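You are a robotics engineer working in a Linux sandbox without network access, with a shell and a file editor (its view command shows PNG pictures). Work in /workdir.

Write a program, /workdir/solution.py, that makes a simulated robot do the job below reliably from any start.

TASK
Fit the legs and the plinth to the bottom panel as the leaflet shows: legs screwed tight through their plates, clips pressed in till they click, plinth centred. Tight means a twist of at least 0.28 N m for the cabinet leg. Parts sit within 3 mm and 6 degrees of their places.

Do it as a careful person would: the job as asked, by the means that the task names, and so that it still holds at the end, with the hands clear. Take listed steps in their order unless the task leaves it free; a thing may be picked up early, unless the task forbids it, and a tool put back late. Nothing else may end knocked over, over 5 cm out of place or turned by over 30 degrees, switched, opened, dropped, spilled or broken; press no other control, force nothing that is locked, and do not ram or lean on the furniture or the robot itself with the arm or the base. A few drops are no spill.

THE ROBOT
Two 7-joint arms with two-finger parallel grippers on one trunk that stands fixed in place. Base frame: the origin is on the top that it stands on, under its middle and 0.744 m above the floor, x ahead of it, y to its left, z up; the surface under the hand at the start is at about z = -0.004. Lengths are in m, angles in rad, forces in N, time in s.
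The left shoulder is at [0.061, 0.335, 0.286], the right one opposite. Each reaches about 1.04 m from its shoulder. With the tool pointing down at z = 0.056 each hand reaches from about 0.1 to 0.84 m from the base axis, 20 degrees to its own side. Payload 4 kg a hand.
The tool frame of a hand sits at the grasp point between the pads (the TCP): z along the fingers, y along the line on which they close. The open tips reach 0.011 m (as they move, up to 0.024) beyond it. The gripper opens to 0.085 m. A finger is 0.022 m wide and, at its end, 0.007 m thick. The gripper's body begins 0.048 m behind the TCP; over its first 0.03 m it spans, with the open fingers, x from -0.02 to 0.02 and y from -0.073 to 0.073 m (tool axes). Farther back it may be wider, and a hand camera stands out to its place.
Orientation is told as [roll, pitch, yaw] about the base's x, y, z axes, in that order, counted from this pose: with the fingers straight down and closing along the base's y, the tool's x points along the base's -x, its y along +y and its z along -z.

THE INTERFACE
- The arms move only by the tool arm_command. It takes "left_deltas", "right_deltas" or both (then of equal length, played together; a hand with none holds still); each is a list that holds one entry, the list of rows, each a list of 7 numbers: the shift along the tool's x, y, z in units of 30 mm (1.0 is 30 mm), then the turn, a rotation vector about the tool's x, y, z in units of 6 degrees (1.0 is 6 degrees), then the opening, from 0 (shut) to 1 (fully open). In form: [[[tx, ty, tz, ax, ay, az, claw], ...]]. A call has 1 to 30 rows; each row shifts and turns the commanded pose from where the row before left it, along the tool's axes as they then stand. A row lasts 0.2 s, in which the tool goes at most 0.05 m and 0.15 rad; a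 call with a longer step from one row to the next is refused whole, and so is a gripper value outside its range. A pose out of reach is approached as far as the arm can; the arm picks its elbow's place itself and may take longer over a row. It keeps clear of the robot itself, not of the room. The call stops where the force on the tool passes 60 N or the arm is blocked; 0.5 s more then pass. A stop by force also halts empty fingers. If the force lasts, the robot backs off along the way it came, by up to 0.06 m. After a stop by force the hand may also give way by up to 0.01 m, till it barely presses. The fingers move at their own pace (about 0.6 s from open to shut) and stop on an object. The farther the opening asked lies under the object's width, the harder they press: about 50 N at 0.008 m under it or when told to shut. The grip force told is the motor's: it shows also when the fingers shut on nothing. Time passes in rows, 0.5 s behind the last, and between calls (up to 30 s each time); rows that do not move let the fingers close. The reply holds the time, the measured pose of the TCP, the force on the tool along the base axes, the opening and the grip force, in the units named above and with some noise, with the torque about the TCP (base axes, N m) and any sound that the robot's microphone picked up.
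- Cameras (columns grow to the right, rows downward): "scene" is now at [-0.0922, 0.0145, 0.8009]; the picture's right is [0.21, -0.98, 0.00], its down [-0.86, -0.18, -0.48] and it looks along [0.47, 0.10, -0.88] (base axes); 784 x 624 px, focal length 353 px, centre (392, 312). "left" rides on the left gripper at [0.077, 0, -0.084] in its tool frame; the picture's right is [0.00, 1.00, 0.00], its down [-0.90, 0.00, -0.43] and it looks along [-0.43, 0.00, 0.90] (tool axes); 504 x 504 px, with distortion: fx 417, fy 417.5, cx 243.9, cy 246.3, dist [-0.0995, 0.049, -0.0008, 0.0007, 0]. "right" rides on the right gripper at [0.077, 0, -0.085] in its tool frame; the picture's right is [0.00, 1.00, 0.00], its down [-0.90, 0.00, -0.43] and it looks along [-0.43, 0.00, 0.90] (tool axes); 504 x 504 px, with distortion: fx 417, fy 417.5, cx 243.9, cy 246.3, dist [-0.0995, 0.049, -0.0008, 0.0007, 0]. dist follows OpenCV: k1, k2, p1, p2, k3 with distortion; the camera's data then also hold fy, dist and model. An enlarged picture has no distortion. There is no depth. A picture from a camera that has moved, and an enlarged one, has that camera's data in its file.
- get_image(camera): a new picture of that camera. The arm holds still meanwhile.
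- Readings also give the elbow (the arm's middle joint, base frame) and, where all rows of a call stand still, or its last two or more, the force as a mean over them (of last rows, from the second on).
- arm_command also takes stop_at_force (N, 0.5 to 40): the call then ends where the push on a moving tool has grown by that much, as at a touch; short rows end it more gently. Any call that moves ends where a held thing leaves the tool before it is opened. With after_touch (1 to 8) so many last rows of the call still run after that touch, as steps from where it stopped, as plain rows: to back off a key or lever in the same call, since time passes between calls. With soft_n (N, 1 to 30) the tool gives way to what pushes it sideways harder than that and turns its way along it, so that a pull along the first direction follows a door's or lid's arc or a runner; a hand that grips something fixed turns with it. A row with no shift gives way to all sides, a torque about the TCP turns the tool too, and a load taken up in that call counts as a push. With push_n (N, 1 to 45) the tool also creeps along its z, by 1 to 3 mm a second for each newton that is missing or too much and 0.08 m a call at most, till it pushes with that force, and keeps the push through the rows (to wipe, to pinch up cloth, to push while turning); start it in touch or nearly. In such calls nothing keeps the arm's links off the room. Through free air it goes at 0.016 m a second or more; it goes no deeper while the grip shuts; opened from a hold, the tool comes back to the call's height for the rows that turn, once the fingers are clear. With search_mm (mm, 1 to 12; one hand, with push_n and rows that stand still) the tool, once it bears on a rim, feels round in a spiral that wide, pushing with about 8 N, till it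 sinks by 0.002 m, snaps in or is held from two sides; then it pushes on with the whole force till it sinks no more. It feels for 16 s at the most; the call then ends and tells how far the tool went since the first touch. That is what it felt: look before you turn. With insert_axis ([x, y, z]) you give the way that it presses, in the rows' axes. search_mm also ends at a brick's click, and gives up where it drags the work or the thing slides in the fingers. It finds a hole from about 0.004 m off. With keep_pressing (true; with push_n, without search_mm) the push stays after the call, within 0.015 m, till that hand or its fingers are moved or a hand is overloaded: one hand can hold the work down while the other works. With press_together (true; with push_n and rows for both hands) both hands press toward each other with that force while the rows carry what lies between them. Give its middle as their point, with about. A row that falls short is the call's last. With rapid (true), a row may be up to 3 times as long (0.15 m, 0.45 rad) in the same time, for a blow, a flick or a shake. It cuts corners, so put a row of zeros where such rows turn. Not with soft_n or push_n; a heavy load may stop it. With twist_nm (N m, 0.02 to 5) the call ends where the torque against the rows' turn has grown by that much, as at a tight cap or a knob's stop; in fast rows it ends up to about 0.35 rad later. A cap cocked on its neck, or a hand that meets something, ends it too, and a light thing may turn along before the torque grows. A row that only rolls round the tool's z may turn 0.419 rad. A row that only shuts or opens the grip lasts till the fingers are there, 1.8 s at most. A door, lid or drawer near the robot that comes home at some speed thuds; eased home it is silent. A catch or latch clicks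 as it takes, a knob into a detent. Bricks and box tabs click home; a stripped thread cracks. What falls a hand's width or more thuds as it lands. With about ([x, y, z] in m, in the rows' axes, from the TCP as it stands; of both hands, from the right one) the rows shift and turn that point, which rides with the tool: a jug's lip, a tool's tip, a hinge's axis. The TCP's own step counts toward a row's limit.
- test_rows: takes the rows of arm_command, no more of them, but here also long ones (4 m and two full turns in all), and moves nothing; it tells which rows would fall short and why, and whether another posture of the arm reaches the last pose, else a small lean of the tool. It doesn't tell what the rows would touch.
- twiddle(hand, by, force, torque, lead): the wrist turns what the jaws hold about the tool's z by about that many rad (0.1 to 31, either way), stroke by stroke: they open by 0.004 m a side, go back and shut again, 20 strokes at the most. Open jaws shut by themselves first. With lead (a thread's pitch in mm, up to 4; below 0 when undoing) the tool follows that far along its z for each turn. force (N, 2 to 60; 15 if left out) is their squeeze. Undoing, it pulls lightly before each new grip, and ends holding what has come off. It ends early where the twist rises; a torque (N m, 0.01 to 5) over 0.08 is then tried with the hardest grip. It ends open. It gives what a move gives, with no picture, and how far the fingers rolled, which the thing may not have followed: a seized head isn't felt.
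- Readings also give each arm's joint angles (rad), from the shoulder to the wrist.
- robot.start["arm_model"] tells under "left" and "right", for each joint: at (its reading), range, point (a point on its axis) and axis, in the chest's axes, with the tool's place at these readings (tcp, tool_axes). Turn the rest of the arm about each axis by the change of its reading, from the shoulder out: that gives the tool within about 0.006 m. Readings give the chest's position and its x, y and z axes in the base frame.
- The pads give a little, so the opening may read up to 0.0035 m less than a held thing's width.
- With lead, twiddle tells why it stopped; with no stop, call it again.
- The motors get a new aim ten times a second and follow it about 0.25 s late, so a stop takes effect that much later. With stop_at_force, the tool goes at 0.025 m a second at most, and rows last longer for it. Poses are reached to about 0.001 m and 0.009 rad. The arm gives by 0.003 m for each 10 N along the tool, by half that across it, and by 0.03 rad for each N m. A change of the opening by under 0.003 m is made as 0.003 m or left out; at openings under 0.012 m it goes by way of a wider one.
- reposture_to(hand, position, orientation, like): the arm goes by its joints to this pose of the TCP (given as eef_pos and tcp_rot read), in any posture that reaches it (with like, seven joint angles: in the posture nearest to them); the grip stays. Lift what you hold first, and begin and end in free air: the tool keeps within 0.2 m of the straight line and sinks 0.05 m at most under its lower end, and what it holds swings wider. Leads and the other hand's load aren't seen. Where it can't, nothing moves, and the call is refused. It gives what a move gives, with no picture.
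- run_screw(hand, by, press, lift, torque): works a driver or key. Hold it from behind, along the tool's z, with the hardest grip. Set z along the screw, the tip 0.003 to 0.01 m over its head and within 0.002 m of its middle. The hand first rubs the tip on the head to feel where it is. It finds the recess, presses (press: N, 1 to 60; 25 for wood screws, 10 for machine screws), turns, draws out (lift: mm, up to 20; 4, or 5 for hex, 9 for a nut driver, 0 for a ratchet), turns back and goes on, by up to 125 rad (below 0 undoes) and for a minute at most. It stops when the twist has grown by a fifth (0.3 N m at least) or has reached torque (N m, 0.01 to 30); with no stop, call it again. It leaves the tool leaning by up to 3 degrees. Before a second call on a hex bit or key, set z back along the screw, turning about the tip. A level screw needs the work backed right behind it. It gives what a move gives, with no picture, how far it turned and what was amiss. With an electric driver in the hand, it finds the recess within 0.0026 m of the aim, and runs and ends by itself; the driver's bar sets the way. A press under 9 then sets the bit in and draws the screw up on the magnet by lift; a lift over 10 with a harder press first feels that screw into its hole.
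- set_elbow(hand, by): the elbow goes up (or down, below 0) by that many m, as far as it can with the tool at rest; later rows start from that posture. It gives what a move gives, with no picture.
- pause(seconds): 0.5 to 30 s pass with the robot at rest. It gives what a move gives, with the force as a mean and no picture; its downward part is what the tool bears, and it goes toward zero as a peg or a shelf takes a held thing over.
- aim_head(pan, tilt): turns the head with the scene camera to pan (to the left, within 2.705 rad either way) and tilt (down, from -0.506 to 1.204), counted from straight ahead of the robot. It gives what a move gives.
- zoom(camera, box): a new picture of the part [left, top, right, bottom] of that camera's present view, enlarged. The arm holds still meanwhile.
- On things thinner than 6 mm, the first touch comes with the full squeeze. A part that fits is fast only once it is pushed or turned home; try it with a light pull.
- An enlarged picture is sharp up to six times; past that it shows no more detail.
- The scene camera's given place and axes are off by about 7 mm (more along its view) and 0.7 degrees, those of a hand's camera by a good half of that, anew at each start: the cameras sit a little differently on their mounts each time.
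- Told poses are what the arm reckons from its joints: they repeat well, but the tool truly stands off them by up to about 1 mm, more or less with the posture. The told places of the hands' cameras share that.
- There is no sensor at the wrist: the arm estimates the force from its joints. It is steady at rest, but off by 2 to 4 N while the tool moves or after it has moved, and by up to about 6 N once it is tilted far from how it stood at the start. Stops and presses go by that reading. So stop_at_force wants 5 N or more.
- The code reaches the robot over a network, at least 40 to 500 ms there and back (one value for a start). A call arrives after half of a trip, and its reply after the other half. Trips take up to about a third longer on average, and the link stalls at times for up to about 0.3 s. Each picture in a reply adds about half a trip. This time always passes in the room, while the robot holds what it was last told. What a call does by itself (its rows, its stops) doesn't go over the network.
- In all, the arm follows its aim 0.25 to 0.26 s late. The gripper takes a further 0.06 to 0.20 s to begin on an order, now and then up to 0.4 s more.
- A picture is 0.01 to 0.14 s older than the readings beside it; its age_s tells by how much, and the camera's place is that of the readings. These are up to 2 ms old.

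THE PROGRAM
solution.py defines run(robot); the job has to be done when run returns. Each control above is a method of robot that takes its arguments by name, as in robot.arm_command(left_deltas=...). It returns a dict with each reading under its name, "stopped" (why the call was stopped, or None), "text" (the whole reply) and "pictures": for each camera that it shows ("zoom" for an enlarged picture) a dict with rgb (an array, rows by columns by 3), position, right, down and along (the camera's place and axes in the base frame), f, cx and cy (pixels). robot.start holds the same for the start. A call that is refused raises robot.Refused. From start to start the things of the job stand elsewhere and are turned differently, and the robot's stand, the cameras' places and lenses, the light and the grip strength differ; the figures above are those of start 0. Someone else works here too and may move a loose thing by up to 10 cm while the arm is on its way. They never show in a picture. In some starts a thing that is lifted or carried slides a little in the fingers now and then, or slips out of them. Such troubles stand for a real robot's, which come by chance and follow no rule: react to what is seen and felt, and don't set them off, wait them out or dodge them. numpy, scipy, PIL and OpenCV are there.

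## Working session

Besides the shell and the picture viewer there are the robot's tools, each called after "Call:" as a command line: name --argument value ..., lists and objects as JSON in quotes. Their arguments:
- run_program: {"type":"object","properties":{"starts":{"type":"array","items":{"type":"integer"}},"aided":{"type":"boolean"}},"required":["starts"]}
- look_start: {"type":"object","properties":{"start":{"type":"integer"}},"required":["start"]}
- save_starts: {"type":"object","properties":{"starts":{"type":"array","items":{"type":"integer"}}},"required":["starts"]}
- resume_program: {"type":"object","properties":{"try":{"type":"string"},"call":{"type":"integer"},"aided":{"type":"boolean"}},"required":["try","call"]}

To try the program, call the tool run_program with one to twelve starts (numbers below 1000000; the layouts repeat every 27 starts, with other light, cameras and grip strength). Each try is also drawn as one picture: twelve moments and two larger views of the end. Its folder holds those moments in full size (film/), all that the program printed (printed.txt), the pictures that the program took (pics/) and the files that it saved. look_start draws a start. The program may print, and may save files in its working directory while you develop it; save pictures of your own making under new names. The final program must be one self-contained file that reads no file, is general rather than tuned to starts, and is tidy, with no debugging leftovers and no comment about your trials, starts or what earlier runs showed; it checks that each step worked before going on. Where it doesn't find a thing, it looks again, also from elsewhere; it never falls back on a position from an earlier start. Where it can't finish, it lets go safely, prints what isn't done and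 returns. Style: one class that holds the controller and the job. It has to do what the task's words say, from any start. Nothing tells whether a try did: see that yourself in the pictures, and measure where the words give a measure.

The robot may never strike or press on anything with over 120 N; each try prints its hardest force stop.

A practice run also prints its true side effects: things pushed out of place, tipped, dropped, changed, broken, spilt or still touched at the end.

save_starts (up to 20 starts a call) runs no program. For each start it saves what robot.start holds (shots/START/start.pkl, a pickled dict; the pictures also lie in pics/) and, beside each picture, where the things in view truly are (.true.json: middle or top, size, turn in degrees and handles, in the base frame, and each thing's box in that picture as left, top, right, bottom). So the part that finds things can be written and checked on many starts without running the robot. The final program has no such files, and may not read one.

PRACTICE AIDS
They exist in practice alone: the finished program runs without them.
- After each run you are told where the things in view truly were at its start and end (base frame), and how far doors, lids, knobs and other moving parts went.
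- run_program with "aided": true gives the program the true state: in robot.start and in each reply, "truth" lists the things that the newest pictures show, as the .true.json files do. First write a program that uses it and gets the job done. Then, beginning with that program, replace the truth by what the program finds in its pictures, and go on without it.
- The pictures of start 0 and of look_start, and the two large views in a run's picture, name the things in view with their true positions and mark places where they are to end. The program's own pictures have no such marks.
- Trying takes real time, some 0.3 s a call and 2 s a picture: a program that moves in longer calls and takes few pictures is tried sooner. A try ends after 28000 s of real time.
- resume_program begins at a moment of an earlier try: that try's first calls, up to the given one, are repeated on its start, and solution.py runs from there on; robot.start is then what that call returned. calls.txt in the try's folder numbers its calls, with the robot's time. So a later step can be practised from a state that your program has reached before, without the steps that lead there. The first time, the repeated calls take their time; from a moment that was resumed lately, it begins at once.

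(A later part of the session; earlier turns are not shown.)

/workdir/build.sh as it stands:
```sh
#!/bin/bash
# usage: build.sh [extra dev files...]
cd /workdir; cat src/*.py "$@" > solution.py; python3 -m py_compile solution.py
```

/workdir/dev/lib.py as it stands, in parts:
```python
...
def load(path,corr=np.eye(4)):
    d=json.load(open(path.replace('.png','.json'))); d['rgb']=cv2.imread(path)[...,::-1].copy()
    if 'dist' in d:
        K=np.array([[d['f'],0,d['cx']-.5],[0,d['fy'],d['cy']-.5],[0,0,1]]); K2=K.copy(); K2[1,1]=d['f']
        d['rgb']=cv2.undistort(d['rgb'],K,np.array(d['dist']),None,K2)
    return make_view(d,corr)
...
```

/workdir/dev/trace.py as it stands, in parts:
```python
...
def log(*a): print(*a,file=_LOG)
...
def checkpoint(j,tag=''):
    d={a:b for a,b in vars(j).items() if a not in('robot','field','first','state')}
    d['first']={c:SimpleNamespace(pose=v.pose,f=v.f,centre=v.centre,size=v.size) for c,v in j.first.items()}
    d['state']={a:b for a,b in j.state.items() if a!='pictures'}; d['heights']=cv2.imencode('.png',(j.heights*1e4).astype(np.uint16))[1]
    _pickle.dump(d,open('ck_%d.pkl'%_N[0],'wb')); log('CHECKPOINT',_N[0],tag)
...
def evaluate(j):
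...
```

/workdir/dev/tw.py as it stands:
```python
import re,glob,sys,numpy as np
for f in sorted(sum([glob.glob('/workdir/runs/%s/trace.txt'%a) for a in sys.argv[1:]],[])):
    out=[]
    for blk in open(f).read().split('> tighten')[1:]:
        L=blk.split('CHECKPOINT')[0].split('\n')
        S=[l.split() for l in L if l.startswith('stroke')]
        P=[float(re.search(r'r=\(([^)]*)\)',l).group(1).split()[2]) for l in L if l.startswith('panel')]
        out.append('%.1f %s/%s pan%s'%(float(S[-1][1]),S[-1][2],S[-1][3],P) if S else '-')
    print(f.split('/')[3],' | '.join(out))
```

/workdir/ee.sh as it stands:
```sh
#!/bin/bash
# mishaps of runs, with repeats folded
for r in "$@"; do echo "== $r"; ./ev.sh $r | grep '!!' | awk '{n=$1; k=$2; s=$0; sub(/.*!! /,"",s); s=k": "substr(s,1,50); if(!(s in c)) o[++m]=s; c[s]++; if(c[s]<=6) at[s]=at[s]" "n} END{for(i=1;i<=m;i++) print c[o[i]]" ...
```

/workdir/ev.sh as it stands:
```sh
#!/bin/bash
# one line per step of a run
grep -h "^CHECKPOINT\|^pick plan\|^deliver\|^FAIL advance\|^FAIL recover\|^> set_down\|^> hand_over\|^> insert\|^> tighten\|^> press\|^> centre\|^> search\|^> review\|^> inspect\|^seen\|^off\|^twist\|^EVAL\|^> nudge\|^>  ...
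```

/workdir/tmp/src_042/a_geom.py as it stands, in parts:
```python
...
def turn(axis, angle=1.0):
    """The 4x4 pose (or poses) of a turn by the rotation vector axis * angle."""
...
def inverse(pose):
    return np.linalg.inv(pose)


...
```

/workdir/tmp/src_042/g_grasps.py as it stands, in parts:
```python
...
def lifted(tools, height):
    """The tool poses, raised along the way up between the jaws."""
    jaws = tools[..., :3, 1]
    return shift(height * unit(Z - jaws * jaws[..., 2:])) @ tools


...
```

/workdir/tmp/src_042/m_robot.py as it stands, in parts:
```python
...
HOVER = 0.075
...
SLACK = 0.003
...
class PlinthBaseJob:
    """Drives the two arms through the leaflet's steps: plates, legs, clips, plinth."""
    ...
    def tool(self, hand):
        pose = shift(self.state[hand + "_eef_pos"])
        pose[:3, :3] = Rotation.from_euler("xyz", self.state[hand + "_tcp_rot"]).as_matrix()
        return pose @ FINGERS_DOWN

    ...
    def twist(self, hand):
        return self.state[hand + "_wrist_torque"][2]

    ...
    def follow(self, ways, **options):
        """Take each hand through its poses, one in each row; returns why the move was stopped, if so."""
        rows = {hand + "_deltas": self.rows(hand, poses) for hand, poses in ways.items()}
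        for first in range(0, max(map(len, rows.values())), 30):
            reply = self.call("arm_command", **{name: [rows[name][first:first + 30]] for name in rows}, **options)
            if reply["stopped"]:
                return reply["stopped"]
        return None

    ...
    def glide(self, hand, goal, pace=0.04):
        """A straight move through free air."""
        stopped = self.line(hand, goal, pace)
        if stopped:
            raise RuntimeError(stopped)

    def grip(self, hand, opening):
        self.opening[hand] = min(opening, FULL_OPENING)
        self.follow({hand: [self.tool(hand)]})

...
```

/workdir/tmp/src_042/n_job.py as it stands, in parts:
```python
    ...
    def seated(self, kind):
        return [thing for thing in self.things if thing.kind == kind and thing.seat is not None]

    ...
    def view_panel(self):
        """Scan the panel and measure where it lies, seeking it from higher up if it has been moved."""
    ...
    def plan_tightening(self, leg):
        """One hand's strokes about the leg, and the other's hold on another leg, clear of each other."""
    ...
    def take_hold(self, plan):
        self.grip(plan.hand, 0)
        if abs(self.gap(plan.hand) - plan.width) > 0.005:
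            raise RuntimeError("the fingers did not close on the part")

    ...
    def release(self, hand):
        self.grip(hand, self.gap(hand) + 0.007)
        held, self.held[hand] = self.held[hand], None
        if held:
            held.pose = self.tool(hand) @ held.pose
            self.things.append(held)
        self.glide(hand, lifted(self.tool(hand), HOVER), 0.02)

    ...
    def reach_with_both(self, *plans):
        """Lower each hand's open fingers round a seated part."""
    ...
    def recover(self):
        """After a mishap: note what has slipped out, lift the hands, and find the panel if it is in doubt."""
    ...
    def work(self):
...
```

```bash
cd /workdir; ./ee.sh $(ls runs | grep ^042); python3 dev/tw.py '042*'; for r in runs/042*; do echo $r; grep -h "heard" $r/trace.txt | sed -E 's/ real [0-9]*\([^)]*\)//; s/ T \[[^]]*\]//; s/arm_comma //; s/STOP.*\{/{/; s/t=[^ ]* //; s/^ *//; s/, / /g' | cut -c1-230; done; grep -A3 -B8 "stop_at_force': [0-9]*\.[0-9]" runs/042_start86/trace.txt | sed -E 's/ real [0-9]*\([^)]*\)//; s/ T \[[^]]*\]//; s/arm_comma //; s/t=[^ ]* //; s/^ *//; s/, / /g' | cut -c1-150 | head -50
```

```text
== 042_start101
1x clip: the clip has been moved @ 758
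== 042_start102
1x plate: the plate has been moved @ 55
1x plate: the plate is not where it was @ 150
== 042_start83
1x leg: stopped in row 4 (right hand): the held thing left @ 235
1x leg: the leg is not where it was @ 250
1x leg: the leg has been moved @ 354
== 042_start86
== 042_start88
== 042_start95
1x clip: reposture_to was refused: it found no way there; n @ 722
042_start101 19.2 0.83/0.77 pan[-0.6] | 19.5 0.74/0.73 pan[-1.7] | 19.1 0.88/0.77 pan[-0.6] | 19.3 0.95/0.74 pan[-0.6]
042_start102 19.3 0.79/0.77 pan[-1.4] | 19.2 0.83/0.78 pan[-2.6] | 19.5 0.81/0.77 pan[-1.6] | 19.2 0.86/0.76 pan[-0.6]
042_start83 - | 19.7 0.73/0.67 pan[-0.2] | 19.6 0.77/0.68 pan[-0.9] | 19.9 0.72/0.68 pan[-0.1] | 19.7 0.70/0.67 pan[-0.0]
042_start86 19.5 0.75/0.73 pan[-1.4] | 19.3 0.78/0.73 pan[-1.5] | 19.3 0.86/0.77 pan[-1.3] | 19.4 0.81/0.73 pan[0.0]
042_start88 19.1 0.85/0.77 pan[-0.7] | 19.4 0.80/0.73 pan[-1.9] | 19.1 0.82/0.77 pan[-1.0] | 19.1 0.64/0.62 pan[-0.9]
042_start95 19.1 0.78/0.76 pan[-0.4] | 19.4 0.78/0.75 pan[-1.9] | 19.1 0.81/0.78 pan[-0.8] | 19.3 0.96/0.74 pan[-2.2]
runs/042_start101
#799 l p [0.2586 0.4593 0.0328] F [0.6 0.9 2.1] w 0.034 53.5 {'stop_at_force': 7} {'heard': 'snap' 'stopped in row 12 (left hand)': "the force on the tool changed by as much as was asked; the commanded pose now lies on the row's l
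#836 l p [0.3401 0.5185 0.0361] F [-1.2 -1.6 17.2] w 0.034 53.9   {'heard': 'snap'}
runs/042_start102
#806 l p [0.2592 0.6339 0.037] F [-3.9 3.2 17.0] w 0.034 89.6   {'heard': 'snap'}
#856 l p [0.2408 0.536 0.0351] F [-2.8 3.6 0.5] w 0.0343 91.5 {'stop_at_force': 7} {'heard': 'snap' 'stopped in row 11 (left hand)': "the force on the tool changed by as much as was asked; the commanded pose now lies on the row's 
runs/042_start83
#845 r p [0.3437 -0.2437 0.0435] F [-3.1 -2.5 16.3] w 0.034 41.0   {'heard': 'snap'}
#877 r p [0.3793 -0.1496 0.0443] F [0.2 -3.1 21.2] w 0.034 41.2   {'heard': 'snap'}
runs/042_start86
#839 r p [0.1748 0.27 0.0389] F [-1.9 -2.6 2.8] w 0.0189 55.8 {'stop_at_force': 16.4} {'heard': 'snap' 'stopped in row 6 (right hand)': "the force on the tool changed by as much as was asked; the commanded pose now lies on the row
#889 r p [0.192 0.3651 0.0381] F [-2.6 -2.0 2.1] w 0.0191 55.1 {'stop_at_force': 23.900000000000002} {'heard': 'snap' 'stopped in row 8 (right hand)': "the force on the tool changed by as much as was asked; the commanded pose now 
runs/042_start88
#785 l p [0.4851 0.249 0.0402] F [-3.7 -0.7 20.6] w 0.034 54.4   {'heard': 'snap'}
#831 r p [0.4478 0.158 0.0377] F [-0.8 -1.5 15.6] w 0.0189 54.8   {'heard': 'snap'}
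runs/042_start95
#765 r p [0.3024 0.2499 0.033] F [0.6 -3.5 11.8] w 0.034 61.5   {'heard': 'snap'}
#804 r p [0.2451 0.3325 0.0309] F [-1.5 -3.6 8.3] w 0.034 61.1   {'heard': 'snap'}
off p=(0.2 -0.1 1.6) r=(-0.2 -0.2 -0.2)
#832 r p [0.1752 0.2721 0.0414] F [-1.3 -1.2 5.9] w 0.0189 55.4   
#833 r p [0.1751 0.272 0.0413] F [-1.1 -2.6 11.8] w 0.0189 55.6   
#834 r p [0.1752 0.2719 0.0412] F [-1.5 -2.4 15.8] w 0.0189 56.0   
#835 r p [0.1752 0.2717 0.041] F [-1.3 -4.1 21.4] w 0.0189 56.1   
#836 r p [0.1752 0.2715 0.0407] F [-1.7 -4.5 25.4] w 0.0189 55.2   
#837 r p [0.1751 0.2713 0.0406] F [-2.2 -4.2 29.4] w 0.0189 55.1   
#838 r p [0.1751 0.2712 0.0405] F [-1.8 -4.5 33.7] w 0.0189 56.3   
#839 r p [0.1748 0.27 0.0389] F [-1.9 -2.6 2.8] w 0.0189 55.8 {'stop_at_force': 16.4} STOP stopped in row 6 (right hand): the force on the tool change
#840 r p [0.1754 0.2706 0.039] F [-1.4 0.4 0.7] w 0.0256 0.0   
#841 r p [0.1746 0.2714 0.113] F [-0.8 -0.3 -0.5] w 0.0256 0.0   
CHECKPOINT 841 clip
--
off p=(0.1 -0.1 1.7) r=(0.4 0.1 -0.5)
#882 r p [0.1935 0.3669 0.0413] F [-2.2 -2.3 4.9] w 0.0189 55.5   
#883 r p [0.1934 0.3669 0.0411] F [-2.3 -3.5 9.4] w 0.0189 55.4   
#884 r p [0.1931 0.3668 0.0404] F [-2.1 -3.9 12.3] w 0.0189 55.4   
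#885 r p [0.1931 0.3667 0.0403] F [-2.4 -4.0 15.7] w 0.0189 56.0   
#886 r p [0.1931 0.3667 0.0402] F [-2.1 -4.7 19.0] w 0.0189 56.0   
#887 r p [0.1931 0.3664 0.0399] F [-2.5 -5.3 23.4] w 0.0189 55.4   
#888 r p [0.193 0.3663 0.0399] F [-1.7 -4.2 26.4] w 0.0189 55.7   
#889 r p [0.192 0.3651 0.0381] F [-2.6 -2.0 2.1] w 0.0191 55.1 {'stop_at_force': 23.900000000000002} STOP stopped in row 8 (right hand): the force on 
#890 r p [0.1918 0.3658 0.0378] F [-1.2 0.5 0.5] w 0.0256 0.0   
#891 r p [0.1968 0.3647 0.112] F [-1.1 -0.4 0.9] w 0.0256 0.0   
CHECKPOINT 891 plinth
```

```bash
cd /workdir && cat dev/probe.py; cat dev/tw.py; ./ev.sh 042_start95 | sed -n '/^7[0-9][0-9] /p'; grep -B6 -A3 REFUSED runs/042_start95/trace.txt | cut -c1-330 | tail -14
```

```text
def run(robot):
    j=PlinthBaseJob(robot); j.work(); checkpoint(j,'end'); evaluate(j); out=[]
    for leg in j.seated('leg'):
        try:
            stroke,hold=j.plan_tightening(leg); h=stroke.hand
            j.reach_with_both(stroke,hold); j.grip(hold.hand,hold.width+SLACK); b=j.twist(h)
            def yaw():
                T=j.call('zoom',camera=h,box=[0,0,504,504])['truth']
                return [min((t for t in T if t['name']==n),key=lambda t:length(np.array(t['centre'])-middle(leg)),default={'yaw':np.nan})['yaw'] for n in('cabinet leg','bottom panel')]
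            y0=yaw(); j.take_hold(stroke); tw=[]
            for i in range(16):
                j.follow({h:[j.tool(h)@inverse(stroke.grasp)@turn(Z,-0.02 if i<4 else -0.004)@stroke.grasp]}); tw.append(j.twist(h)-b)
            j.grip(h,stroke.width+0.014); y=yaw()
            out.append('%.2f after %.0f deg'%(np.mean(tw[4:]),((y0[0]-y0[1])-(y[0]-y[1])+90)%180-90))
            j.glide(h,lifted(j.tool(h),HOVER)); j.release(hold.hand); j.view_panel()
        except RuntimeError as e: out.append(str(e)); j.recover()
    print('PROBE',out)
def print(*a,**k):
    if 'file' in k or not str(a[0]).startswith('Trying again'): _b.print(*a,**k)
import re,glob,sys,numpy as np
for f in sorted(sum([glob.glob('/workdir/runs/%s/trace.txt'%a) for a in sys.argv[1:]],[])):
    out=[]
    for blk in open(f).read().split('> tighten')[1:]:
        L=blk.split('CHECKPOINT')[0].split('\n')
        S=[l.split() for l in L if l.startswith('stroke')]
        P=[float(re.search(r'r=\(([^)]*)\)',l).group(1).split()[2]) for l in L if l.startswith('panel')]
        out.append('%.1f %s/%s pan%s'%(float(S[-1][1]),S[-1][2],S[-1][3],P) if S else '-')
    print(f.split('/')[3],' | '.join(out))
706 clip @0.825,0.522 0.70/1.18 pick l 2.1/7.4
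722 clip [inf 30 8] hand_over !! reposture_to was refused: it found no way there; nothing 
726 clip [inf 7 9] set_down
733 clip @0.336,0.127 0.74/1.23 pick r 1.8/3.4
750 clip insert (0.8 -0.4 -0.7)
767 clip @0.152,-0.104 0.71/1.20 pick r 1.1/2.7
790 clip insert (0.7 -1.5 -2.3)
FAIL hand_over reposture_to was refused: it found no way there; nothing moved
FAIL deliver reposture_to was refused: it found no way there; nothing moved
FAIL advance reposture_to was refused: it found no way there; nothing moved
--
CHECKPOINT 750 clip
> advance clip
> deliver right
   view 171 right look_at pics/810_zoom.png
in hand p=(-0.0 -4.9 -3.3) r=(-0.6 0.4 -0.3) 0.92
> insert 
   REFUSED reposture_to reposture_to was refused: it found no way there; nothing moved {'hand': 'right', 'position': array([0.214, 0.285, 0.164]), 'orientation': array([-0.709, -0.046,  2.93 ]), 'like': array([ 1.155,  0.592, -0.185,  1.855, -1.383, -0.012, -0.112])}
   #752 t=1395.8(+3.2) real 1569(+1.8) reposture r p [0.2965, 0.224, 0.1237] F [-0.1, -1.5, -1.8] T [0.35, -0.05, -0.02] w 0.034 61.5 dq 0.48 off 0.01 q [ 1.06  0.65  0.12  1.81 -1.23  0.48 -0.52]  
   #753 t=1398.0(+2.2) real 1571(+2.0) reposture r p [0.213, 0.2854, 0.164] F [0.4, -1.6, -1.6] T [0.64, 0.12, 0.11] w 0.034 61.4 dq 0.49 off 0.07 q [ 1.16  0.59 -0.19  1.86 -1.32 -0.01 -0.18]  
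   #754 t=1402.2(+4.2) real 1575(+3.5) reposture r p [0.299, 0.2478, 0.1097] F [0.2, -2.6, -1.0] T [0.3, -0.02, 0.45] w 0.034 62.0 dq 0.83 off 0.01 q [ 1.5   0.84  0.01  1.98 -1.   -0.83  0.3 ]  
```

```bash
cd /workdir && cat > dev/probe2.py <<'EOF'
def run(robot):
    j=PlinthBaseJob(robot); j.work(); checkpoint(j,'end'); evaluate(j); out=[]
    for leg in j.seated('leg'):
        try:
            stroke,hold=j.plan_tightening(leg); h=stroke.hand
            j.reach_with_both(stroke,hold); j.grip(hold.hand,hold.width+SLACK); b=j.twist(h)
            j.take_hold(stroke); tw=[]
            for i in range(int(min(stroke.arc,0.75)/0.025)):
                j.follow({h:[j.tool(h)@inverse(stroke.grasp)@turn(Z,0.025)@stroke.grasp]}); tw.append(b-j.twist(h))
            j.grip(h,stroke.width+0.014)
            m=np.convolve(tw,np.ones(5)/5,'valid'); log('UNDO',np.round(m,2))
            out.append('%.2f>%.2f'%(m.max(),m[-1]))
            j.glide(h,lifted(j.tool(h),HOVER)); j.release(hold.hand); j.view_panel()
        except RuntimeError as e: out.append(str(e)[:12]); j.recover()
    print('PROBE',*out)
def print(*a,**k):
    if 'file' in k or not str(a[0]).startswith('Trying again'): _b.print(*a,**k)
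EOF
./build.sh dev/trace.py dev/probe2.py
```

```text
(no output)
```

Call:
run_program --starts '[108,104,90,103,100,93,85]' --aided true

```text
start 108: the program ran to its end; ended at 1735 s after 1025 calls; force stops 0; side effects: none; picture: runs/043_start108/film.png
truly, at the start (base frame, m): bottom panel middle [0.432, 0.187, 0.004], turned -145.0 degrees; leg plate middle [0.628, 0.608, 0.01], turned 54.0 degrees; leg plate middle [0.432, 0.398, 0.01], turned 165.0 degrees; leg plate middle [0.891, 0.21, 0.01], turned -58.0 degrees; leg plate middle [0.564, 0.49, 0.01], turned 159.0 degrees; plinth board middle [0.577, 0.083, 0.04], turned -144.0 degrees; cabinet leg middle [0.316, -0.046, 0.013], turned 87.0 degrees; cabinet leg middle [0.096, -0.118, 0.013], turned 5.0 degrees; cabinet leg middle [0.017, 0.133, 0.013], turned -174.0 degrees; cabinet leg middle [0.179, 0.254, 0.013], turned -131.0 degrees; plinth clip middle [0.731, 0.118, 0.006], turned -7.0 degrees; plinth clip middle [0.55, 0.341, 0.009], turned -69.0 degrees; leaflet middle [0.381, -0.213, 0.129], turned -145.0 degrees; plinth rest middle [0.577, 0.083, 0.009], turned -144.0 degrees; plate holder middle [0.687, 0.346, 0.003], turned -145.0 degrees; leg holder middle [0.186, 0.015, 0.016], turned -145.0 degrees
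truly, at the end (base frame, m): bottom panel middle [0.431, 0.185, 0.004], turned -151.0 degrees; leg plate middle [0.3, 0.169, 0.018], turned -150.0 degrees; leg plate middle [0.349, 0.081, 0.018], turned -151.0 degrees; leg plate middle [0.562, 0.201, 0.018], turned 31.0 degrees; leg plate middle [0.513, 0.288, 0.018], turned 29.0 degrees; plinth board middle [0.388, 0.262, 0.054], turned -150.0 degrees; cabinet leg middle [0.504, 0.283, 0.048], turned 127.0 degrees; cabinet leg middle [0.358, 0.086, 0.048], turned -72.0 degrees; cabinet leg middle [0.309, 0.173, 0.048], turned 150.0 degrees; cabinet leg middle [0.553, 0.196, 0.048], turned -139.0 degrees; plinth clip middle [0.431, 0.286, 0.021], turned 30.0 degrees; plinth clip middle [0.344, 0.237, 0.021], turned 30.0 degrees; plinth rest middle [0.577, 0.084, 0.009], turned -144.0 degrees; leg holder middle [0.186, 0.015, 0.016], turned -145.0 degrees; plate holder middle [0.687, 0.346, 0.003], turned -145.0 degrees
All parts are fitted.
EVAL  plate xy2.0 z0 leg xy1.6 z0 clip xy0.7 z1 plinth xy1.2 z0
PROBE 1.17>0.22 no way to ho 0.24>0.02 no way to ho

start 104: the program ran to its end; ended at 1758 s after 998 calls; force stops 0; side effects: none; picture: runs/043_start104/film.png
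truly, at the start (base frame, m): bottom panel middle [0.44, 0.203, 0.007], turned -146.0 degrees; leg plate middle [0.733, 0.23, 0.015], turned 154.0 degrees; leg plate middle [0.524, 0.593, 0.013], turned 17.0 degrees; leg plate middle [0.902, 0.262, 0.013], turned 19.0 degrees; leg plate middle [0.646, 0.335, 0.019], turned -145.0 degrees; plinth board middle [0.537, 0.095, 0.043], turned -144.0 degrees; cabinet leg middle [0.251, 0.344, 0.016], turned 126.0 degrees; cabinet leg middle [0.117, -0.102, 0.016], turned 125.0 degrees; cabinet leg middle [0.286, -0.073, 0.016], turned -43.0 degrees; cabinet leg middle [0.193, 0.222, 0.016], turned -122.0 degrees; plinth clip middle [0.823, 0.431, 0.009], turned 67.0 degrees; plinth clip middle [0.399, 0.435, 0.009], turned 9.0 degrees; leaflet middle [0.366, -0.196, 0.132], turned -143.0 degrees; plinth rest middle [0.537, 0.095, 0.012], turned -144.0 degrees; leg holder middle [0.171, 0.027, 0.019], turned 35.0 degrees
truly, at the end (base frame, m): 
All parts are fitted.
PROBE 0.05>-0.20 0.34>0.11 0.60>0.17 no way to ho

start 90: the program ran to its end; ended at 889 s after 263 calls; force stops 0; side effects: none; picture: runs/043_start90/film.png
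truly, at the start (base frame, m): bottom panel middle [0.298, -0.099, 0.007], turned 90.0 degrees; leg plate middle [0.459, 0.153, 0.013], turned 176.0 degrees; leg plate middle [0.41, 0.342, 0.013], turned -176.0 degrees; leg plate middle [0.06, 0.194, 0.013], turned 49.0 degrees; leg plate middle [0.565, 0.168, 0.013], turned 55.0 degrees; plinth board middle [0.448, -0.049, 0.043], turned -89.0 degrees; cabinet leg middle [0.269, -0.528, 0.016], turned 168.0 degrees; cabinet leg middle [0.441, -0.437, 0.016], turned 65.0 degrees; cabinet leg middle [0.42, -0.353, 0.016], turned 179.0 degrees; plinth clip middle [0.144, 0.062, 0.008], turned -172.0 degrees; plinth clip middle [0.113, -0.114, 0.008], turned -103.0 degrees; plinth rest middle [0.448, -0.049, 0.012], turned -89.0 degrees; bush plate middle [0.331, -0.724, 0.005], turned -87.0 degrees; jig fence middle [0.419, -0.774, 0.006], turned -87.0 degrees; leaflet middle [0.602, -0.353, 0.131], turned -87.0 degrees; leg holder middle [0.278, -0.384, 0.019], turned -91.0 degrees
truly, at the end (base frame, m): bottom panel middle [0.298, -0.099, 0.007], turned 90.0 degrees; leg plate middle [0.248, 0.023, 0.021], turned 89.0 degrees; leg plate middle [0.249, -0.221, 0.021], turned -90.0 degrees; leg plate middle [0.049, 0.234, 0.013], turned 44.0 degrees; leg plate middle [0.349, -0.22, 0.021], turned -89.0 degrees; plinth board middle [0.448, -0.049, 0.043], turned -89.0 degrees; cabinet leg middle [0.269, -0.528, 0.016], turned 168.0 degrees; cabinet leg middle [0.174, -0.443, 0.016], turned 175.0 degrees; cabinet leg middle [0.441, -0.437, 0.016], turned 65.0 degrees; cabinet leg middle [0.42, -0.353, 0.016], turned 179.0 degrees; plinth clip middle [0.144, 0.062, 0.008], turned -172.0 degrees; plinth clip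 middle [0.113, -0.114, 0.008], turned -103.0 degrees; plate holder middle [0.295, 0.201, 0.006], turned -87.0 degrees; door hinge middle [0.119, 0.612, 0.025], turned -87.0 degrees; hinge holder middle [0.162, 0.614, 0.007], turned -87.0 degrees; door hinge middle [0.209, 0.617, 0.025], turned -87.0 degrees
Not done: plate, leg, clip, plinth
EVAL  plate xy100.0 z0 leg xy404.4 z35 clip xy275.2 z15 plinth xy79.6 z14
PROBE

start 103: the program ran to its end; ended at 1653 s after 947 calls; force stops 0; side effects: none; picture: runs/043_start103/film.png
truly, at the start (base frame, m): bottom panel middle [0.402, 0.396, 0.007], turned -103.0 degrees; leg plate middle [0.576, 0.85, 0.013], turned 136.0 degrees; leg plate middle [0.693, 0.72, 0.013], turned -45.0 degrees; leg plate middle [0.314, 0.8, 0.013], turned 81.0 degrees; leg plate middle [0.227, 0.658, 0.013], turned 172.0 degrees; plinth board middle [0.56, 0.386, 0.043], turned -106.0 degrees; cabinet leg middle [0.469, 0.143, 0.016], turned -121.0 degrees; cabinet leg middle [0.442, 0.019, 0.016], turned 179.0 degrees; cabinet leg middle [0.173, 0.172, 0.047], turned -25.0 degrees; cabinet leg middle [0.221, 0.378, 0.016], turned -119.0 degrees; plinth clip middle [0.271, 0.558, 0.008], turned 40.0 degrees; plinth clip middle [0.724, 0.462, 0.008], turned 70.0 degrees; leg holder middle [0.333, 0.104, 0.019], turned -103.0 degrees; plate holder middle [0.486, 0.684, 0.006], turned -103.0 degrees; leaflet middle [0.631, 0.064, 0.131], turned -103.0 degrees; bush plate middle [0.259, -0.213, 0.005], turned -103.0 degrees
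truly, at the end (base frame, m): bottom panel middle [0.402, 0.398, 0.007], turned -110.0 degrees; leg plate middle [0.313, 0.3, 0.021], turned -110.0 degrees; leg plate middle [0.408, 0.266, 0.021], turned -110.0 degrees; leg plate middle [0.491, 0.495, 0.021], turned 70.0 degrees; leg plate middle [0.397, 0.529, 0.021], turned 70.0 degrees; plinth board middle [0.32, 0.428, 0.057], turned -110.0 degrees; cabinet leg middle [0.317, 0.309, 0.051], turned -119.0 degrees; cabinet leg middle [0.394, 0.52, 0.051], turned -117.0 degrees; cabinet leg middle [0.411, 0.275, 0.051], turned -68.0 degrees; cabinet leg middle [0.488, 0.486, 0.051], turned -104.0 degrees; plinth clip middle [0.337, 0.475, 0.023], turned 70.0 degrees; plinth clip middle [0.303, 0.381, 0.023], turned 70.0 degrees; plinth rest middle [0.56, 0.386, 0.012], turned -105.0 degrees; plate holder middle [0.486, 0.684, 0.006], turned -103.0 degrees; leg holder middle [0.333, 0.104, 0.019], turned -103.0 degrees
All parts are fitted.
EVAL  plate xy1.9 z0 leg xy1.5 z0 clip xy1.4 z0 plinth xy0.6 z0
PROBE 0.79>0.11 no way to ho 0.51>0.16 no way to ho

start 100: the program ran to its end; ended at 2205 s after 1212 calls; force stops 0; side effects: none; picture: runs/043_start100/film.png
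truly, at the start (base frame, m): bottom panel middle [0.341, 0.085, 0.005], turned -101.0 degrees; leg plate middle [0.667, 0.39, 0.011], turned 71.0 degrees; leg plate middle [0.481, 0.329, 0.017], turned -101.0 degrees; leg plate middle [0.205, 0.423, 0.011], turned -144.0 degrees; leg plate middle [0.35, 0.576, 0.011], turned -166.0 degrees; plinth board middle [0.538, 0.114, 0.041], turned -112.0 degrees; cabinet leg middle [0.406, -0.164, 0.014], turned 55.0 degrees; cabinet leg middle [0.219, -0.363, 0.014], turned 174.0 degrees; cabinet leg middle [0.1, -0.18, 0.014], turned 159.0 degrees; cabinet leg middle [0.341, -0.131, 0.014], turned -89.0 degrees; plinth clip middle [0.397, 0.259, 0.015], turned 55.0 degrees; plinth clip middle [0.19, 0.049, 0.006], turned -143.0 degrees; leg holder middle [0.283, -0.209, 0.072], turned 79.0 degrees; plate holder middle [0.414, 0.377, 0.004], turned -101.0 degrees; leaflet middle [0.537, -0.3, 0.129], turned -101.0 degrees; plinth rest middle [0.538, 0.114, 0.01], turned -112.0 degrees
truly, at the end (base frame, m): bottom panel middle [0.362, 0.076, 0.005], turned -108.0 degrees; leg plate middle [0.447, 0.175, 0.019], turned 71.0 degrees; leg plate middle [0.37, -0.056, 0.019], turned -109.0 degrees; leg plate middle [0.353, 0.207, 0.019], turned 71.0 degrees; leg plate middle [0.276, -0.024, 0.019], turned -109.0 degrees; plinth board middle [0.278, 0.102, 0.055], turned -109.0 degrees; cabinet leg middle [0.374, -0.046, 0.049], turned 65.0 degrees; cabinet leg middle [0.279, -0.015, 0.049], turned -3.0 degrees; cabinet leg middle [0.445, 0.166, 0.049], turned -109.0 degrees; cabinet leg middle [0.35, 0.198, 0.049], turned -97.0 degrees; plinth clip middle [0.294, 0.151, 0.021], turned 72.0 degrees; plinth clip middle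 [0.262, 0.056, 0.021], turned 71.0 degrees; plinth rest middle [0.534, 0.115, 0.01], turned -113.0 degrees; leg holder middle [0.283, -0.209, 0.072], turned 79.0 degrees; leaflet middle [0.537, -0.3, 0.129], turned -101.0 degrees; plate holder middle [0.414, 0.377, 0.004], turned -101.0 degrees
All parts are fitted.
EVAL  plate xy0.9 z0 leg xy0.7 z0 clip xy0.6 z0 plinth xy0.7 z0
PROBE 0.37>0.24 no way to ho 0.41>0.34 no way to ho

start 93: the program ran to its end; ended at 1837 s after 977 calls; force stops 0; side effects: none; picture: runs/043_start93/film.png
truly, at the start (base frame, m): bottom panel middle [0.306, -0.105, -0.001], turned -91.0 degrees; leg plate middle [0.218, 0.363, 0.005], turned 15.0 degrees; leg plate middle [0.119, 0.041, 0.005], turned 48.0 degrees; leg plate middle [0.317, 0.308, 0.007], turned -74.0 degrees; leg plate middle [0.539, 0.101, 0.005], turned 74.0 degrees; plinth board middle [0.461, -0.054, 0.035], turned -88.0 degrees; cabinet leg middle [0.44, -0.296, 0.008], turned -13.0 degrees; cabinet leg middle [0.371, -0.555, 0.008], turned 11.0 degrees; plinth clip middle [0.09, 0.199, 0.0], turned 18.0 degrees; plinth clip middle [0.236, 0.143, 0.013], turned -88.0 degrees; leaflet middle [0.601, -0.383, 0.124], turned -90.0 degrees; plinth rest middle [0.461, -0.054, 0.004], turned -88.0 degrees; leg holder middle [0.323, -0.412, 0.011], turned -84.0 degrees; plate holder middle [0.305, 0.18, -0.002], turned -88.0 degrees; bush plate middle [0.317, -0.745, -0.003], turned -88.0 degrees; jig fence middle [0.403, -0.798, -0.002], turned -88.0 degrees
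truly, at the end (base frame, m): bottom panel middle [0.304, -0.109, -0.001], turned -96.0 degrees; leg plate middle [0.241, -0.225, 0.013], turned -96.0 degrees; leg plate middle [0.268, 0.018, 0.013], turned 83.0 degrees; leg plate middle [0.34, -0.235, 0.013], turned -96.0 degrees; leg plate middle [0.367, 0.007, 0.013], turned 84.0 degrees; plinth board middle [0.217, -0.1, 0.049], turned -96.0 degrees; cabinet leg middle [0.341, -0.226, 0.043], turned 131.0 degrees; cabinet leg middle [0.366, -0.003, 0.043], turned -41.0 degrees; cabinet leg middle [0.267, 0.008, 0.043], turned 5.0 degrees; cabinet leg middle [0.242, -0.215, 0.043], turned 5.0 degrees; plinth clip middle [0.211, -0.149, 0.016], turned 84.0 degrees; plinth clip middle [0.222, -0.049, 0.016], turned -96.0 degrees; plinth rest middle [0.461, -0.054, 0.004], turned -88.0 degrees; plate holder middle [0.305, 0.18, -0.002], turned -88.0 degrees; leg holder middle [0.323, -0.412, 0.011], turned -84.0 degrees
All parts are fitted.
EVAL  plate xy1.5 z0 leg xy1.3 z0 clip xy1.0 z1 plinth xy0.4 z0
PROBE 0.38>0.03 0.73>0.11 0.99>0.26 no way to ho

start 85: the program ran to its end; ended at 1811 s after 1117 calls; force stops 0; side effects: none; picture: runs/043_start85/film.png
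truly, at the start (base frame, m): bottom panel middle [0.317, 0.309, 0.008], turned -89.0 degrees; leg plate middle [0.652, 0.375, 0.014], turned -8.0 degrees; leg plate middle [0.632, 0.607, 0.014], turned -137.0 degrees; leg plate middle [0.161, 0.581, 0.014], turned 159.0 degrees; leg plate middle [0.279, 0.758, 0.014], turned 176.0 degrees; plinth board middle [0.482, 0.328, 0.044], turned -96.0 degrees; cabinet leg middle [0.394, 0.125, 0.022], turned -5.0 degrees; cabinet leg middle [0.463, 0.067, 0.017], turned 145.0 degrees; cabinet leg middle [0.102, 0.149, 0.016], turned 132.0 degrees; cabinet leg middle [0.158, 0.049, 0.017], turned -97.0 degrees; plinth clip middle [0.374, 0.733, 0.009], turned 172.0 degrees; leg holder middle [0.326, 0.001, 0.02], turned -93.0 degrees; leaflet middle [0.626, 0.018, 0.132], turned -93.0 degrees; door hinge middle [0.235, 1.027, 0.026], turned -93.0 degrees; door hinge middle [0.324, 1.023, 0.026], turned -93.0 degrees; plate holder middle [0.368, 0.6, 0.007], turned -93.0 degrees
truly, at the end (base frame, m): bottom panel middle [0.311, 0.31, 0.008], turned -96.0 degrees; leg plate middle [0.347, 0.184, 0.022], turned -96.0 degrees; leg plate middle [0.248, 0.194, 0.022], turned -96.0 degrees; leg plate middle [0.373, 0.425, 0.022], turned 83.0 degrees; leg plate middle [0.273, 0.437, 0.022], turned 84.0 degrees; plinth board middle [0.223, 0.318, 0.058], turned -96.0 degrees; cabinet leg middle [0.273, 0.427, 0.052], turned 53.0 degrees; cabinet leg middle [0.249, 0.204, 0.052], turned 175.0 degrees; cabinet leg middle [0.348, 0.194, 0.052], turned 98.0 degrees; cabinet leg middle [0.372, 0.417, 0.052], turned -61.0 degrees; plinth clip middle [0.218, 0.27, 0.024], turned 84.0 degrees; plinth clip middle [0.228, 0.369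, 0.024], turned -96.0 degrees; plinth rest middle [0.481, 0.328, 0.013], turned -96.0 degrees; bush plate middle [0.311, -0.323, 0.006], turned -93.0 degrees; jig fence middle [0.393, -0.382, 0.007], turned -93.0 degrees; leg holder middle [0.326, 0.001, 0.02], turned -93.0 degrees
All parts are fitted.
EVAL  plate xy1.6 z0 leg xy1.4 z0 clip xy1.1 z0 plinth xy0.8 z0
PROBE 0.27>0.07 0.46>0.01 no way to ho 0.73>0.31
```

```bash
cd /workdir; ./ee.sh $(ls runs | grep ^043); python3 dev/tw.py '043*'; for r in 108 104 103 100 93 85; do echo $r; grep -h "^UNDO\|^twist" runs/043_start$r/trace.txt | sed -E 's/p=\([^)]*\) //g; s/  */ /g' | cut -c1-170; done
```

```text
== 043_start100
1x plate: the plate has been moved @ 89
1x plate: the plate is not where it was @ 164
1x leg: stopped in row 4 (right hand): the held thing left @ 266
1x clip: the clip has been moved @ 918
1x clip: the clip did not click @ 930
1x clip: a clip is not in its seat @ 948
1x plinth: stopped in row 5 (left hand): the held thing left  @ 1015
== 043_start103
1x plate: stopped in row 1 (left hand): the held thing left  @ 129
== 043_start104
1x plate: the leg is not where it was @ 74
== 043_start108
1x clip: stopped (right hand): the held thing left the tool @ 711
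1x clip: the clip is not where it was @ 716
== 043_start85
1x clip: reposture_to was refused: it found no way there; n @ 751
== 043_start90
1x plate: stopped (right hand): the held thing left the tool @ 169
1x plate: the plate is not where it was @ 172
26x plate: no clear way for the right arm @ 206 209 211 213 215 217
== 043_start93
043_start100 19.4 0.76/0.74 pan[-2.2] | 19.1 0.81/0.78 pan[-0.9] | 19.5 0.77/0.74 pan[-1.7] | 19.3 0.85/0.74 pan[-1.4]
043_start103 19.4 0.80/0.74 pan[-2.0] | 19.2 0.81/0.77 pan[-0.9] | 19.4 0.84/0.74 pan[-2.1] | 19.3 0.76/0.74 pan[-2.5]
043_start104 19.1 0.81/0.78 pan[-1.1] | 19.2 0.79/0.77 pan[-0.4] | 19.4 0.75/0.74 pan[-1.5] | 19.1 0.80/0.77 pan[-0.9]
043_start108 19.3 0.80/0.74 pan[-2.4] | 19.2 0.81/0.78 pan[-0.8] | 19.4 0.85/0.77 pan[-2.5] | 19.2 0.81/0.78 pan[-1.3]
043_start85 19.3 0.83/0.75 pan[-3.1] | 19.4 0.81/0.79 pan[-2.1] | 18.5 0.84/0.78 pan[-0.9] | 19.4 0.81/0.74 pan[-1.1]
043_start90 
043_start93 19.4 0.79/0.74 pan[-0.8] | 19.4 0.84/0.74 pan[-1.5] | 19.4 0.82/0.74 pan[-1.2] | 19.3 0.84/0.77 pan[-1.8]
108
twist 6.2 left 1.2 r=(0.0 0.0 0.0) hold r=(0.0 -20.0 0.0) 0.2239999999999999
twist 6.2 left 1.2 r=(0.0 0.0 0.0) hold r=(0.0 10.0 0.0) 0.24530796970339105
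twist 5.8 right 1.2 r=(0.0 0.0 0.0) hold r=(0.0 0.0 0.0) 0.24534057960313002
twist 7.0 right 1.2 r=(0.0 10.0 0.0) hold r=(0.0 -10.0 0.0) 0.22403571143904694
twist 6.4 left 1.2 r=(0.0 0.0 0.0) hold r=(0.0 -30.0 0.0) 0.2239999999999996
UNDO [0.74 0.98 1.17 1.16 1.09 0.99 0.86 0.83 0.75 0.72 0.67 0.63 0.5 0.45 0.38 0.26 0.26 0.24 0.22 0.17 0.23 0.19 0.19 0.19 0.21 0.22]
twist 6.4 right 1.2 r=(0.0 0.0 0.0) hold r=(0.0 -30.0 0.0) 0.2239999999999996
UNDO [ 0.24 0.24 0.23 0.19 0.19 0.13 0.12 0.09 0.01 -0.01 -0.05 -0.06 -0.05 -0.04 -0.04 -0.03 -0.01 -0.02 -0.01 -0.01 0.01 -0.02 0. 0.05 0.05 0.02]
104
twist 5.8 right 1.2 r=(0.0 0.0 0.0) hold r=(0.0 0.0 0.0) 0.24530796970339167
twist 5.7 left 1.2 r=(0.0 0.0 0.0) hold r=(0.0 10.0 0.0) 0.2453405796031308
twist 6.4 left 1.2 r=(0.0 0.0 0.0) hold r=(0.0 20.0 0.0) 0.22403571143904719
twist 7.2 right 1.2 r=(0.0 0.0 0.0) hold r=(0.0 -30.0 0.0) 0.22403571143904732
twist 6.4 right 1.2 r=(0.0 0.0 0.0) hold r=(0.0 30.0 0.0) 0.22400000000000006
UNDO [ 0.05 -0.04 -0.03 -0.07 -0.08 -0.06 -0.06 -0.08 -0.11 -0.09 -0.08 -0.07 -0.05 -0.03 -0.04 -0.06 -0.05 -0.09 -0.09 -0.11 -0.12 -0.14 -0.13 -0.17 -0.19 -0.2 ]
twist 9.1 left 0.45 r=(0.0 -10.0 0.0) hold r=(0.0 20.0 0.0) 0.24530796970339175
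UNDO [0.34 0.33 0.29 0.26 0.22 0.21 0.19 0.19 0.16 0.17 0.15 0.14 0.11 0.11]
twist 6.4 left 1.2 r=(0.0 0.0 0.0) hold r=(0.0 30.0 0.0) 0.22400000000000003
UNDO [0.6 0.56 0.58 0.6 0.48 0.36 0.36 0.26 0.17 0.2 0.19 0.19 0.18 0.21 0.2 0.19 0.17 0.18 0.17 0.16 0.18 0.19 0.19 0.17 0.17 0.17]
103
twist 6.1 left 1.2 r=(0.0 0.0 0.0) hold r=(0.0 -20.0 0.0) 0.22400000000000006
twist 5.7 left 1.2 r=(0.0 0.0 0.0) hold r=(0.0 -10.0 0.0) 0.24530796970339153
twist 7.0 right 1.2 r=(0.0 10.0 0.0) hold r=(0.0 20.0 0.0) 0.2453405796031303
twist 6.5 right 1.2 r=(0.0 0.0 0.0) hold r=(0.0 40.0 0.0) 0.22403571143904702
twist 6.3 left 1.2 r=(0.0 0.0 0.0) hold r=(0.0 20.0 0.0) 0.22400000000000006
UNDO [0.78 0.78 0.79 0.72 0.66 0.66 0.61 0.55 0.48 0.38 0.35 0.23 0.16 0.13 0.14 0.13 0.16 0.17 0.19 0.18 0.18 0.15 0.16 0.13 0.13 0.11]
twist 6.8 right 1.2 r=(0.0 10.0 0.0) hold r=(0.0 0.0 0.0) 0.224
UNDO [0.4 0.42 0.37 0.38 0.51 0.45 0.39 0.37 0.32 0.29 0.27 0.29 0.33 0.32 0.32 0.32 0.29 0.26 0.22 0.22 0.23 0.22 0.2 0.2 0.17 0.16]
100
twist 5.8 left 1.2 r=(0.0 0.0 0.0) hold r=(0.0 10.0 0.0) 0.24530796970339117
twist 5.9 left 1.2 r=(0.0 0.0 0.0) hold r=(0.0 0.0 0.0) 0.2453079697033911
twist 6.0 right 1.2 r=(0.0 0.0 0.0) hold r=(0.0 0.0 0.0) 0.2453405796031301
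twist 5.7 right 1.2 r=(0.0 0.0 0.0) hold r=(0.0 0.0 0.0) 0.2453405796031303
twist 6.3 left 1.2 r=(0.0 0.0 0.0) hold r=(0.0 0.0 0.0) 0.22400000000000003
UNDO [0.37 0.36 0.32 0.28 0.26 0.25 0.23 0.2 0.22 0.2 0.22 0.21 0.2 0.19 0.21 0.15 0.14 0.13 0.12 0.13 0.14 0.15 0.17 0.18 0.2 0.24]
twist 6.1 right 1.2 r=(0.0 0.0 0.0) hold r=(0.0 0.0 0.0) 0.22400000000000003
UNDO [0.37 0.38 0.33 0.35 0.34 0.36 0.36 0.36 0.35 0.38 0.38 0.38 0.4 0.41 0.41 0.4 0.4 0.38 0.37 0.35 0.36 0.35 0.35 0.35 0.35 0.34]
93
twist 6.0 right 1.2 r=(0.0 0.0 0.0) hold r=(0.0 -10.0 0.0) 0.24530796970339128
twist 6.2 left 1.2 r=(0.0 0.0 0.0) hold r=(0.0 0.0 0.0) 0.22403571143904694
twist 7.8 right 1.2 r=(0.0 -10.0 0.0) hold r=(0.0 -10.0 0.0) 0.24534057960313027
twist 5.7 left 1.2 r=(0.0 0.0 0.0) hold r=(0.0 0.0 0.0) 0.24534057960313027
twist 6.3 right 1.2 r=(0.0 0.0 0.0) hold r=(0.0 20.0 0.0) 0.22400000000000006
UNDO [0.38 0.34 0.26 0.21 0.18 0.19 0.19 0.18 0.16 0.13 0.11 0.11 0.11 0.12 0.12 0.12 0.1 0.07 0.04 0.03 0.01 0. 0.03 0.04 0.05 0.03]
twist 6.2 left 1.2 r=(0.0 0.0 0.0) hold r=(0.0 0.0 0.0) 0.22400000000000006
UNDO [0.66 0.71 0.73 0.73 0.71 0.64 0.63 0.6 0.53 0.49 0.46 0.4 0.36 0.33 0.27 0.24 0.28 0.29 0.28 0.29 0.25 0.22 0.19 0.15 0.12 0.11]
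twist 10.1 right 0.45 r=(0.0 -10.0 0.0) hold r=(0.0 0.0 0.0) 0.24530796970339155
UNDO [0.55 0.73 0.87 0.93 0.99 0.85 0.67 0.62 0.54 0.49 0.42 0.4 0.35 0.26]
85
twist 6.0 right 1.2 r=(0.0 0.0 0.0) hold r=(0.0 0.0 0.0) 0.2239999999999999
twist 5.9 left 1.2 r=(0.0 0.0 0.0) hold r=(0.0 20.0 0.0) 0.24530796970339136
twist 5.9 right 1.2 r=(0.0 0.0 0.0) hold r=(0.0 0.0 0.0) 0.24534057960313033
twist 7.0 left 1.2 r=(0.0 0.0 0.0) hold r=(0.0 10.0 0.0) 0.24534057960313044
twist 6.3 right 1.2 r=(0.0 0.0 0.0) hold r=(0.0 0.0 0.0) 0.22400000000000014
UNDO [0.08 0.22 0.06 0.06 0.15 0.15 0.16 0.27 0.27 0.25 0.21 0.14 0.12 0.13 0.11 0.1 0.13 0.14 0.13 0.12 0.12 0.1 0.08 0.07 0.08 0.07]
twist 6.2 left 1.2 r=(0.0 0.0 0.0) hold r=(0.0 20.0 0.0) 0.22400000000000017
UNDO [0.46 0.39 0.37 0.31 0.29 0.28 0.21 0.16 0.15 0.12 0.08 0.08 0.09 0.11 0.11 0.14 0.15 0.14 0.11 0.1 0.08 0.06 0.05 0.05 0.03 0.01]
twist 10.1 left 0.45 r=(0.0 20.0 0.0) hold r=(0.0 30.0 0.0) 0.24530796970339164
UNDO [0.65 0.73 0.7 0.58 0.65 0.62 0.67 0.59 0.64 0.53 0.45 0.34 0.31 0.31]
```

```bash
cd /workdir && cat dev/lib.py | head -40; cat > dev/t70.py <<'EOF'
import pickle,sys,glob,numpy as np
def recs(run):
    f=open('/workdir/runs/%s/views.pkl'%run,'rb')
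    while True:
        try: yield pickle.load(f)
        except EOFError: return
for run in sys.argv[1:]:
    H={}; P=None; first=True
    for d in recs(run):
        tr=d['truth'] or []
        p=[t for t in tr if t['name']=='bottom panel']
        if not p: continue
        P=p[0]; a=np.radians(P['yaw']); R=np.array([[np.cos(a),np.sin(a)],[-np.sin(a),np.cos(a)]])
        for t in tr:
            if t['name']!='cabinet leg': continue
            q=R@(np.array(t['centre'][:2])-P['centre'][:2])
            if abs(abs(q[0])-0.112)<0.006 and abs(abs(q[1])-0.05)<0.006 and t['centre'][2]-P['centre'][2]<0.052:
                if first: print(t); first=False
                H.setdefault((int(np.sign(q[0])),int(np.sign(q[1]))),[]).append((d['n'],(P['yaw']-t['yaw'])%360,round(1e3*(t['centre'][2]-P['centre'][2]))))
    print(run)
    for k,v in H.items():
        out=[v[0]]
        for x in v[1:]:
            if abs((x[1]-out[-1][1]+180)%360-180)>1.5: out.append(x)
        print(k,' '.join('%d:%.0f(z%d)'%(n,(y-v[0][1])%360,z) for n,y,z in out))
EOF
python3 dev/t70.py 043_start108 043_start104 043_start103 043_start100 043_start93 043_start85 | awk '!/^\{/ || !s++'
```

```text
import glob,json,pickle,sys,time,os
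_S=''.join(open(_f).read() for _f in sorted(glob.glob('/workdir/src/*.py'))); open('/workdir/tmp/all.py','w').write(_S)
exec(compile(_S,'/workdir/tmp/all.py','exec'))
np.set_printoptions(precision=4,suppress=True,linewidth=170)
def load(path,corr=np.eye(4)):
    d=json.load(open(path.replace('.png','.json'))); d['rgb']=cv2.imread(path)[...,::-1].copy()
    if 'dist' in d:
        K=np.array([[d['f'],0,d['cx']-.5],[0,d['fy'],d['cy']-.5],[0,0,1]]); K2=K.copy(); K2[1,1]=d['f']
        d['rgb']=cv2.undistort(d['rgb'],K,np.array(d['dist']),None,K2)
    return make_view(d,corr)
def draw(view,items,k=1):
    im=cv2.resize(np.ascontiguousarray(view.rgb[...,::-1]),None,fx=k,fy=k,interpolation=cv2.INTER_CUBIC)
    for shape,pose in items:
        idx,px,n,o=drawn_edges(shape,pose,view)
        for p,oo in zip(px,o): cv2.circle(im,tuple(int(v) for v in np.round(((p+.5)*k-.5)*16)),14,(0,255,0) if oo else (255,255,0),-1,cv2.LINE_AA,4)
    return im
def sheet(ims,cols,out='/workdir/tmp/a.png',size=None):
    if size: ims=[cv2.resize(i,None,fx=size/max(i.shape[:2]),fy=size/max(i.shape[:2]),interpolation=cv2.INTER_AREA) for i in ims]
    H=max(i.shape[0] for i in ims); W=max(i.shape[1] for i in ims)
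    ims=[cv2.copyMakeBorder(i,0,H-i.shape[0],0,W-i.shape[1],0) for i in ims]
    while len(ims)%cols: ims.append(np.zeros_like(ims[0]))
    cv2.imwrite(out,np.vstack([np.hstack(ims[k:k+cols]) for k in range(0,len(ims),cols)]))
def show(T): return 'p=%s r=%s'%(np.round(place_of(T)*1e3,2),np.round(np.degrees(turn_of(T)),2))
M0=shift([0.0767,-0.0005,-0.0833]); M0[:3,:3]=np.c_[[0,1,0],unit(np.array([-0.9025,0,-0.4307])),unit(np.array([-0.4307,0,0.9025]))]
def records(run):
    run=run if run.startswith('/') else '/workdir/runs/'+run
    f=open(run+'/views.pkl','rb'); out=[]
    while True:
        try: d=pickle.load(f)
        except (EOFError,pickle.UnpicklingError): return out
        d['run']=run; out.append(d)
def unpack(d):
    v=load(d['run']+'/'+d['file'])
    for a,b in d.items(): setattr(v,a,b)
    v.blind=cv2.imdecode(d['blind'],0); return v
def offline(d):
    "a job object in the state of a recorded view"
    s=int(d['run'].split('start')[-1])%27
    j=PlinthBaseJob(SimpleNamespace(start=pickle.load(open(f'/workdir/shots/{s}/start.pkl','rb'))))
    j.state.update(d['state']); j.bench=d['bench']; j.top=d['top']; j.mount=d['mount']; j.told_mount=d['told']
{'name': 'cabinet leg', 'centre': [0.552, 0.21, 0.052], 'size': [0.042, 0.042, 0.096], 'yaw': -159.0, 'tilt': 0, 'foot_top_z': [0.004, 0.1]}
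043_start108
(-1, 1) 84:0(z48) 136:21(z44) 232:345(z44) 239:334(z44)
(-1, -1) 94:0(z48) 143:17(z44)
(1, 1) 118:0(z48) 136:358(z48) 150:20(z44) 239:337(z44)
(1, -1) 128:0(z48) 157:15(z44)
043_start104
(1, 1) 95:0(z48) 171:12(z44) 216:329(z44)
(-1, -1) 119:0(z48) 171:13(z44)
(-1, 1) 130:0(z48) 171:13(z44)
(1, -1) 171:0(z44)
043_start103
(-1, 1) 106:0(z47) 144:18(z44) 200:16(z44) 208:336(z44)
(-1, -1) 116:0(z47) 151:15(z44)
(1, 1) 126:0(z47) 158:21(z44) 215:338(z44)
(1, -1) 136:0(z47) 165:20(z44)
043_start100
(-1, 1) 102:0(z47) 154:18(z44) 188:16(z44) 287:334(z44)
(-1, -1) 126:0(z47) 161:14(z44)
(1, 1) 136:0(z47) 168:16(z44) 294:334(z44)
(1, -1) 146:0(z47) 175:15(z44)
043_start93
(1, 1) 82:0(z48) 127:18(z44) 195:336(z44) 202:333(z44)
(-1, 1) 99:0(z48) 134:31(z44) 202:350(z44) 209:341(z44)
(1, -1) 109:0(z48) 141:21(z44) 209:1(z44)
(-1, -1) 119:0(z48) 148:22(z44)
043_start85
(1, 1) 115:0(z47) 153:24(z44) 232:341(z44) 239:337(z44) 246:357(z44)
(-1, 1) 125:0(z47) 153:358(z47) 160:22(z44) 239:338(z44)
(1, -1) 135:0(z47) 160:33(z47) 167:15(z44)
(-1, -1) 145:0(z47) 174:24(z44) 246:0(z44)
```

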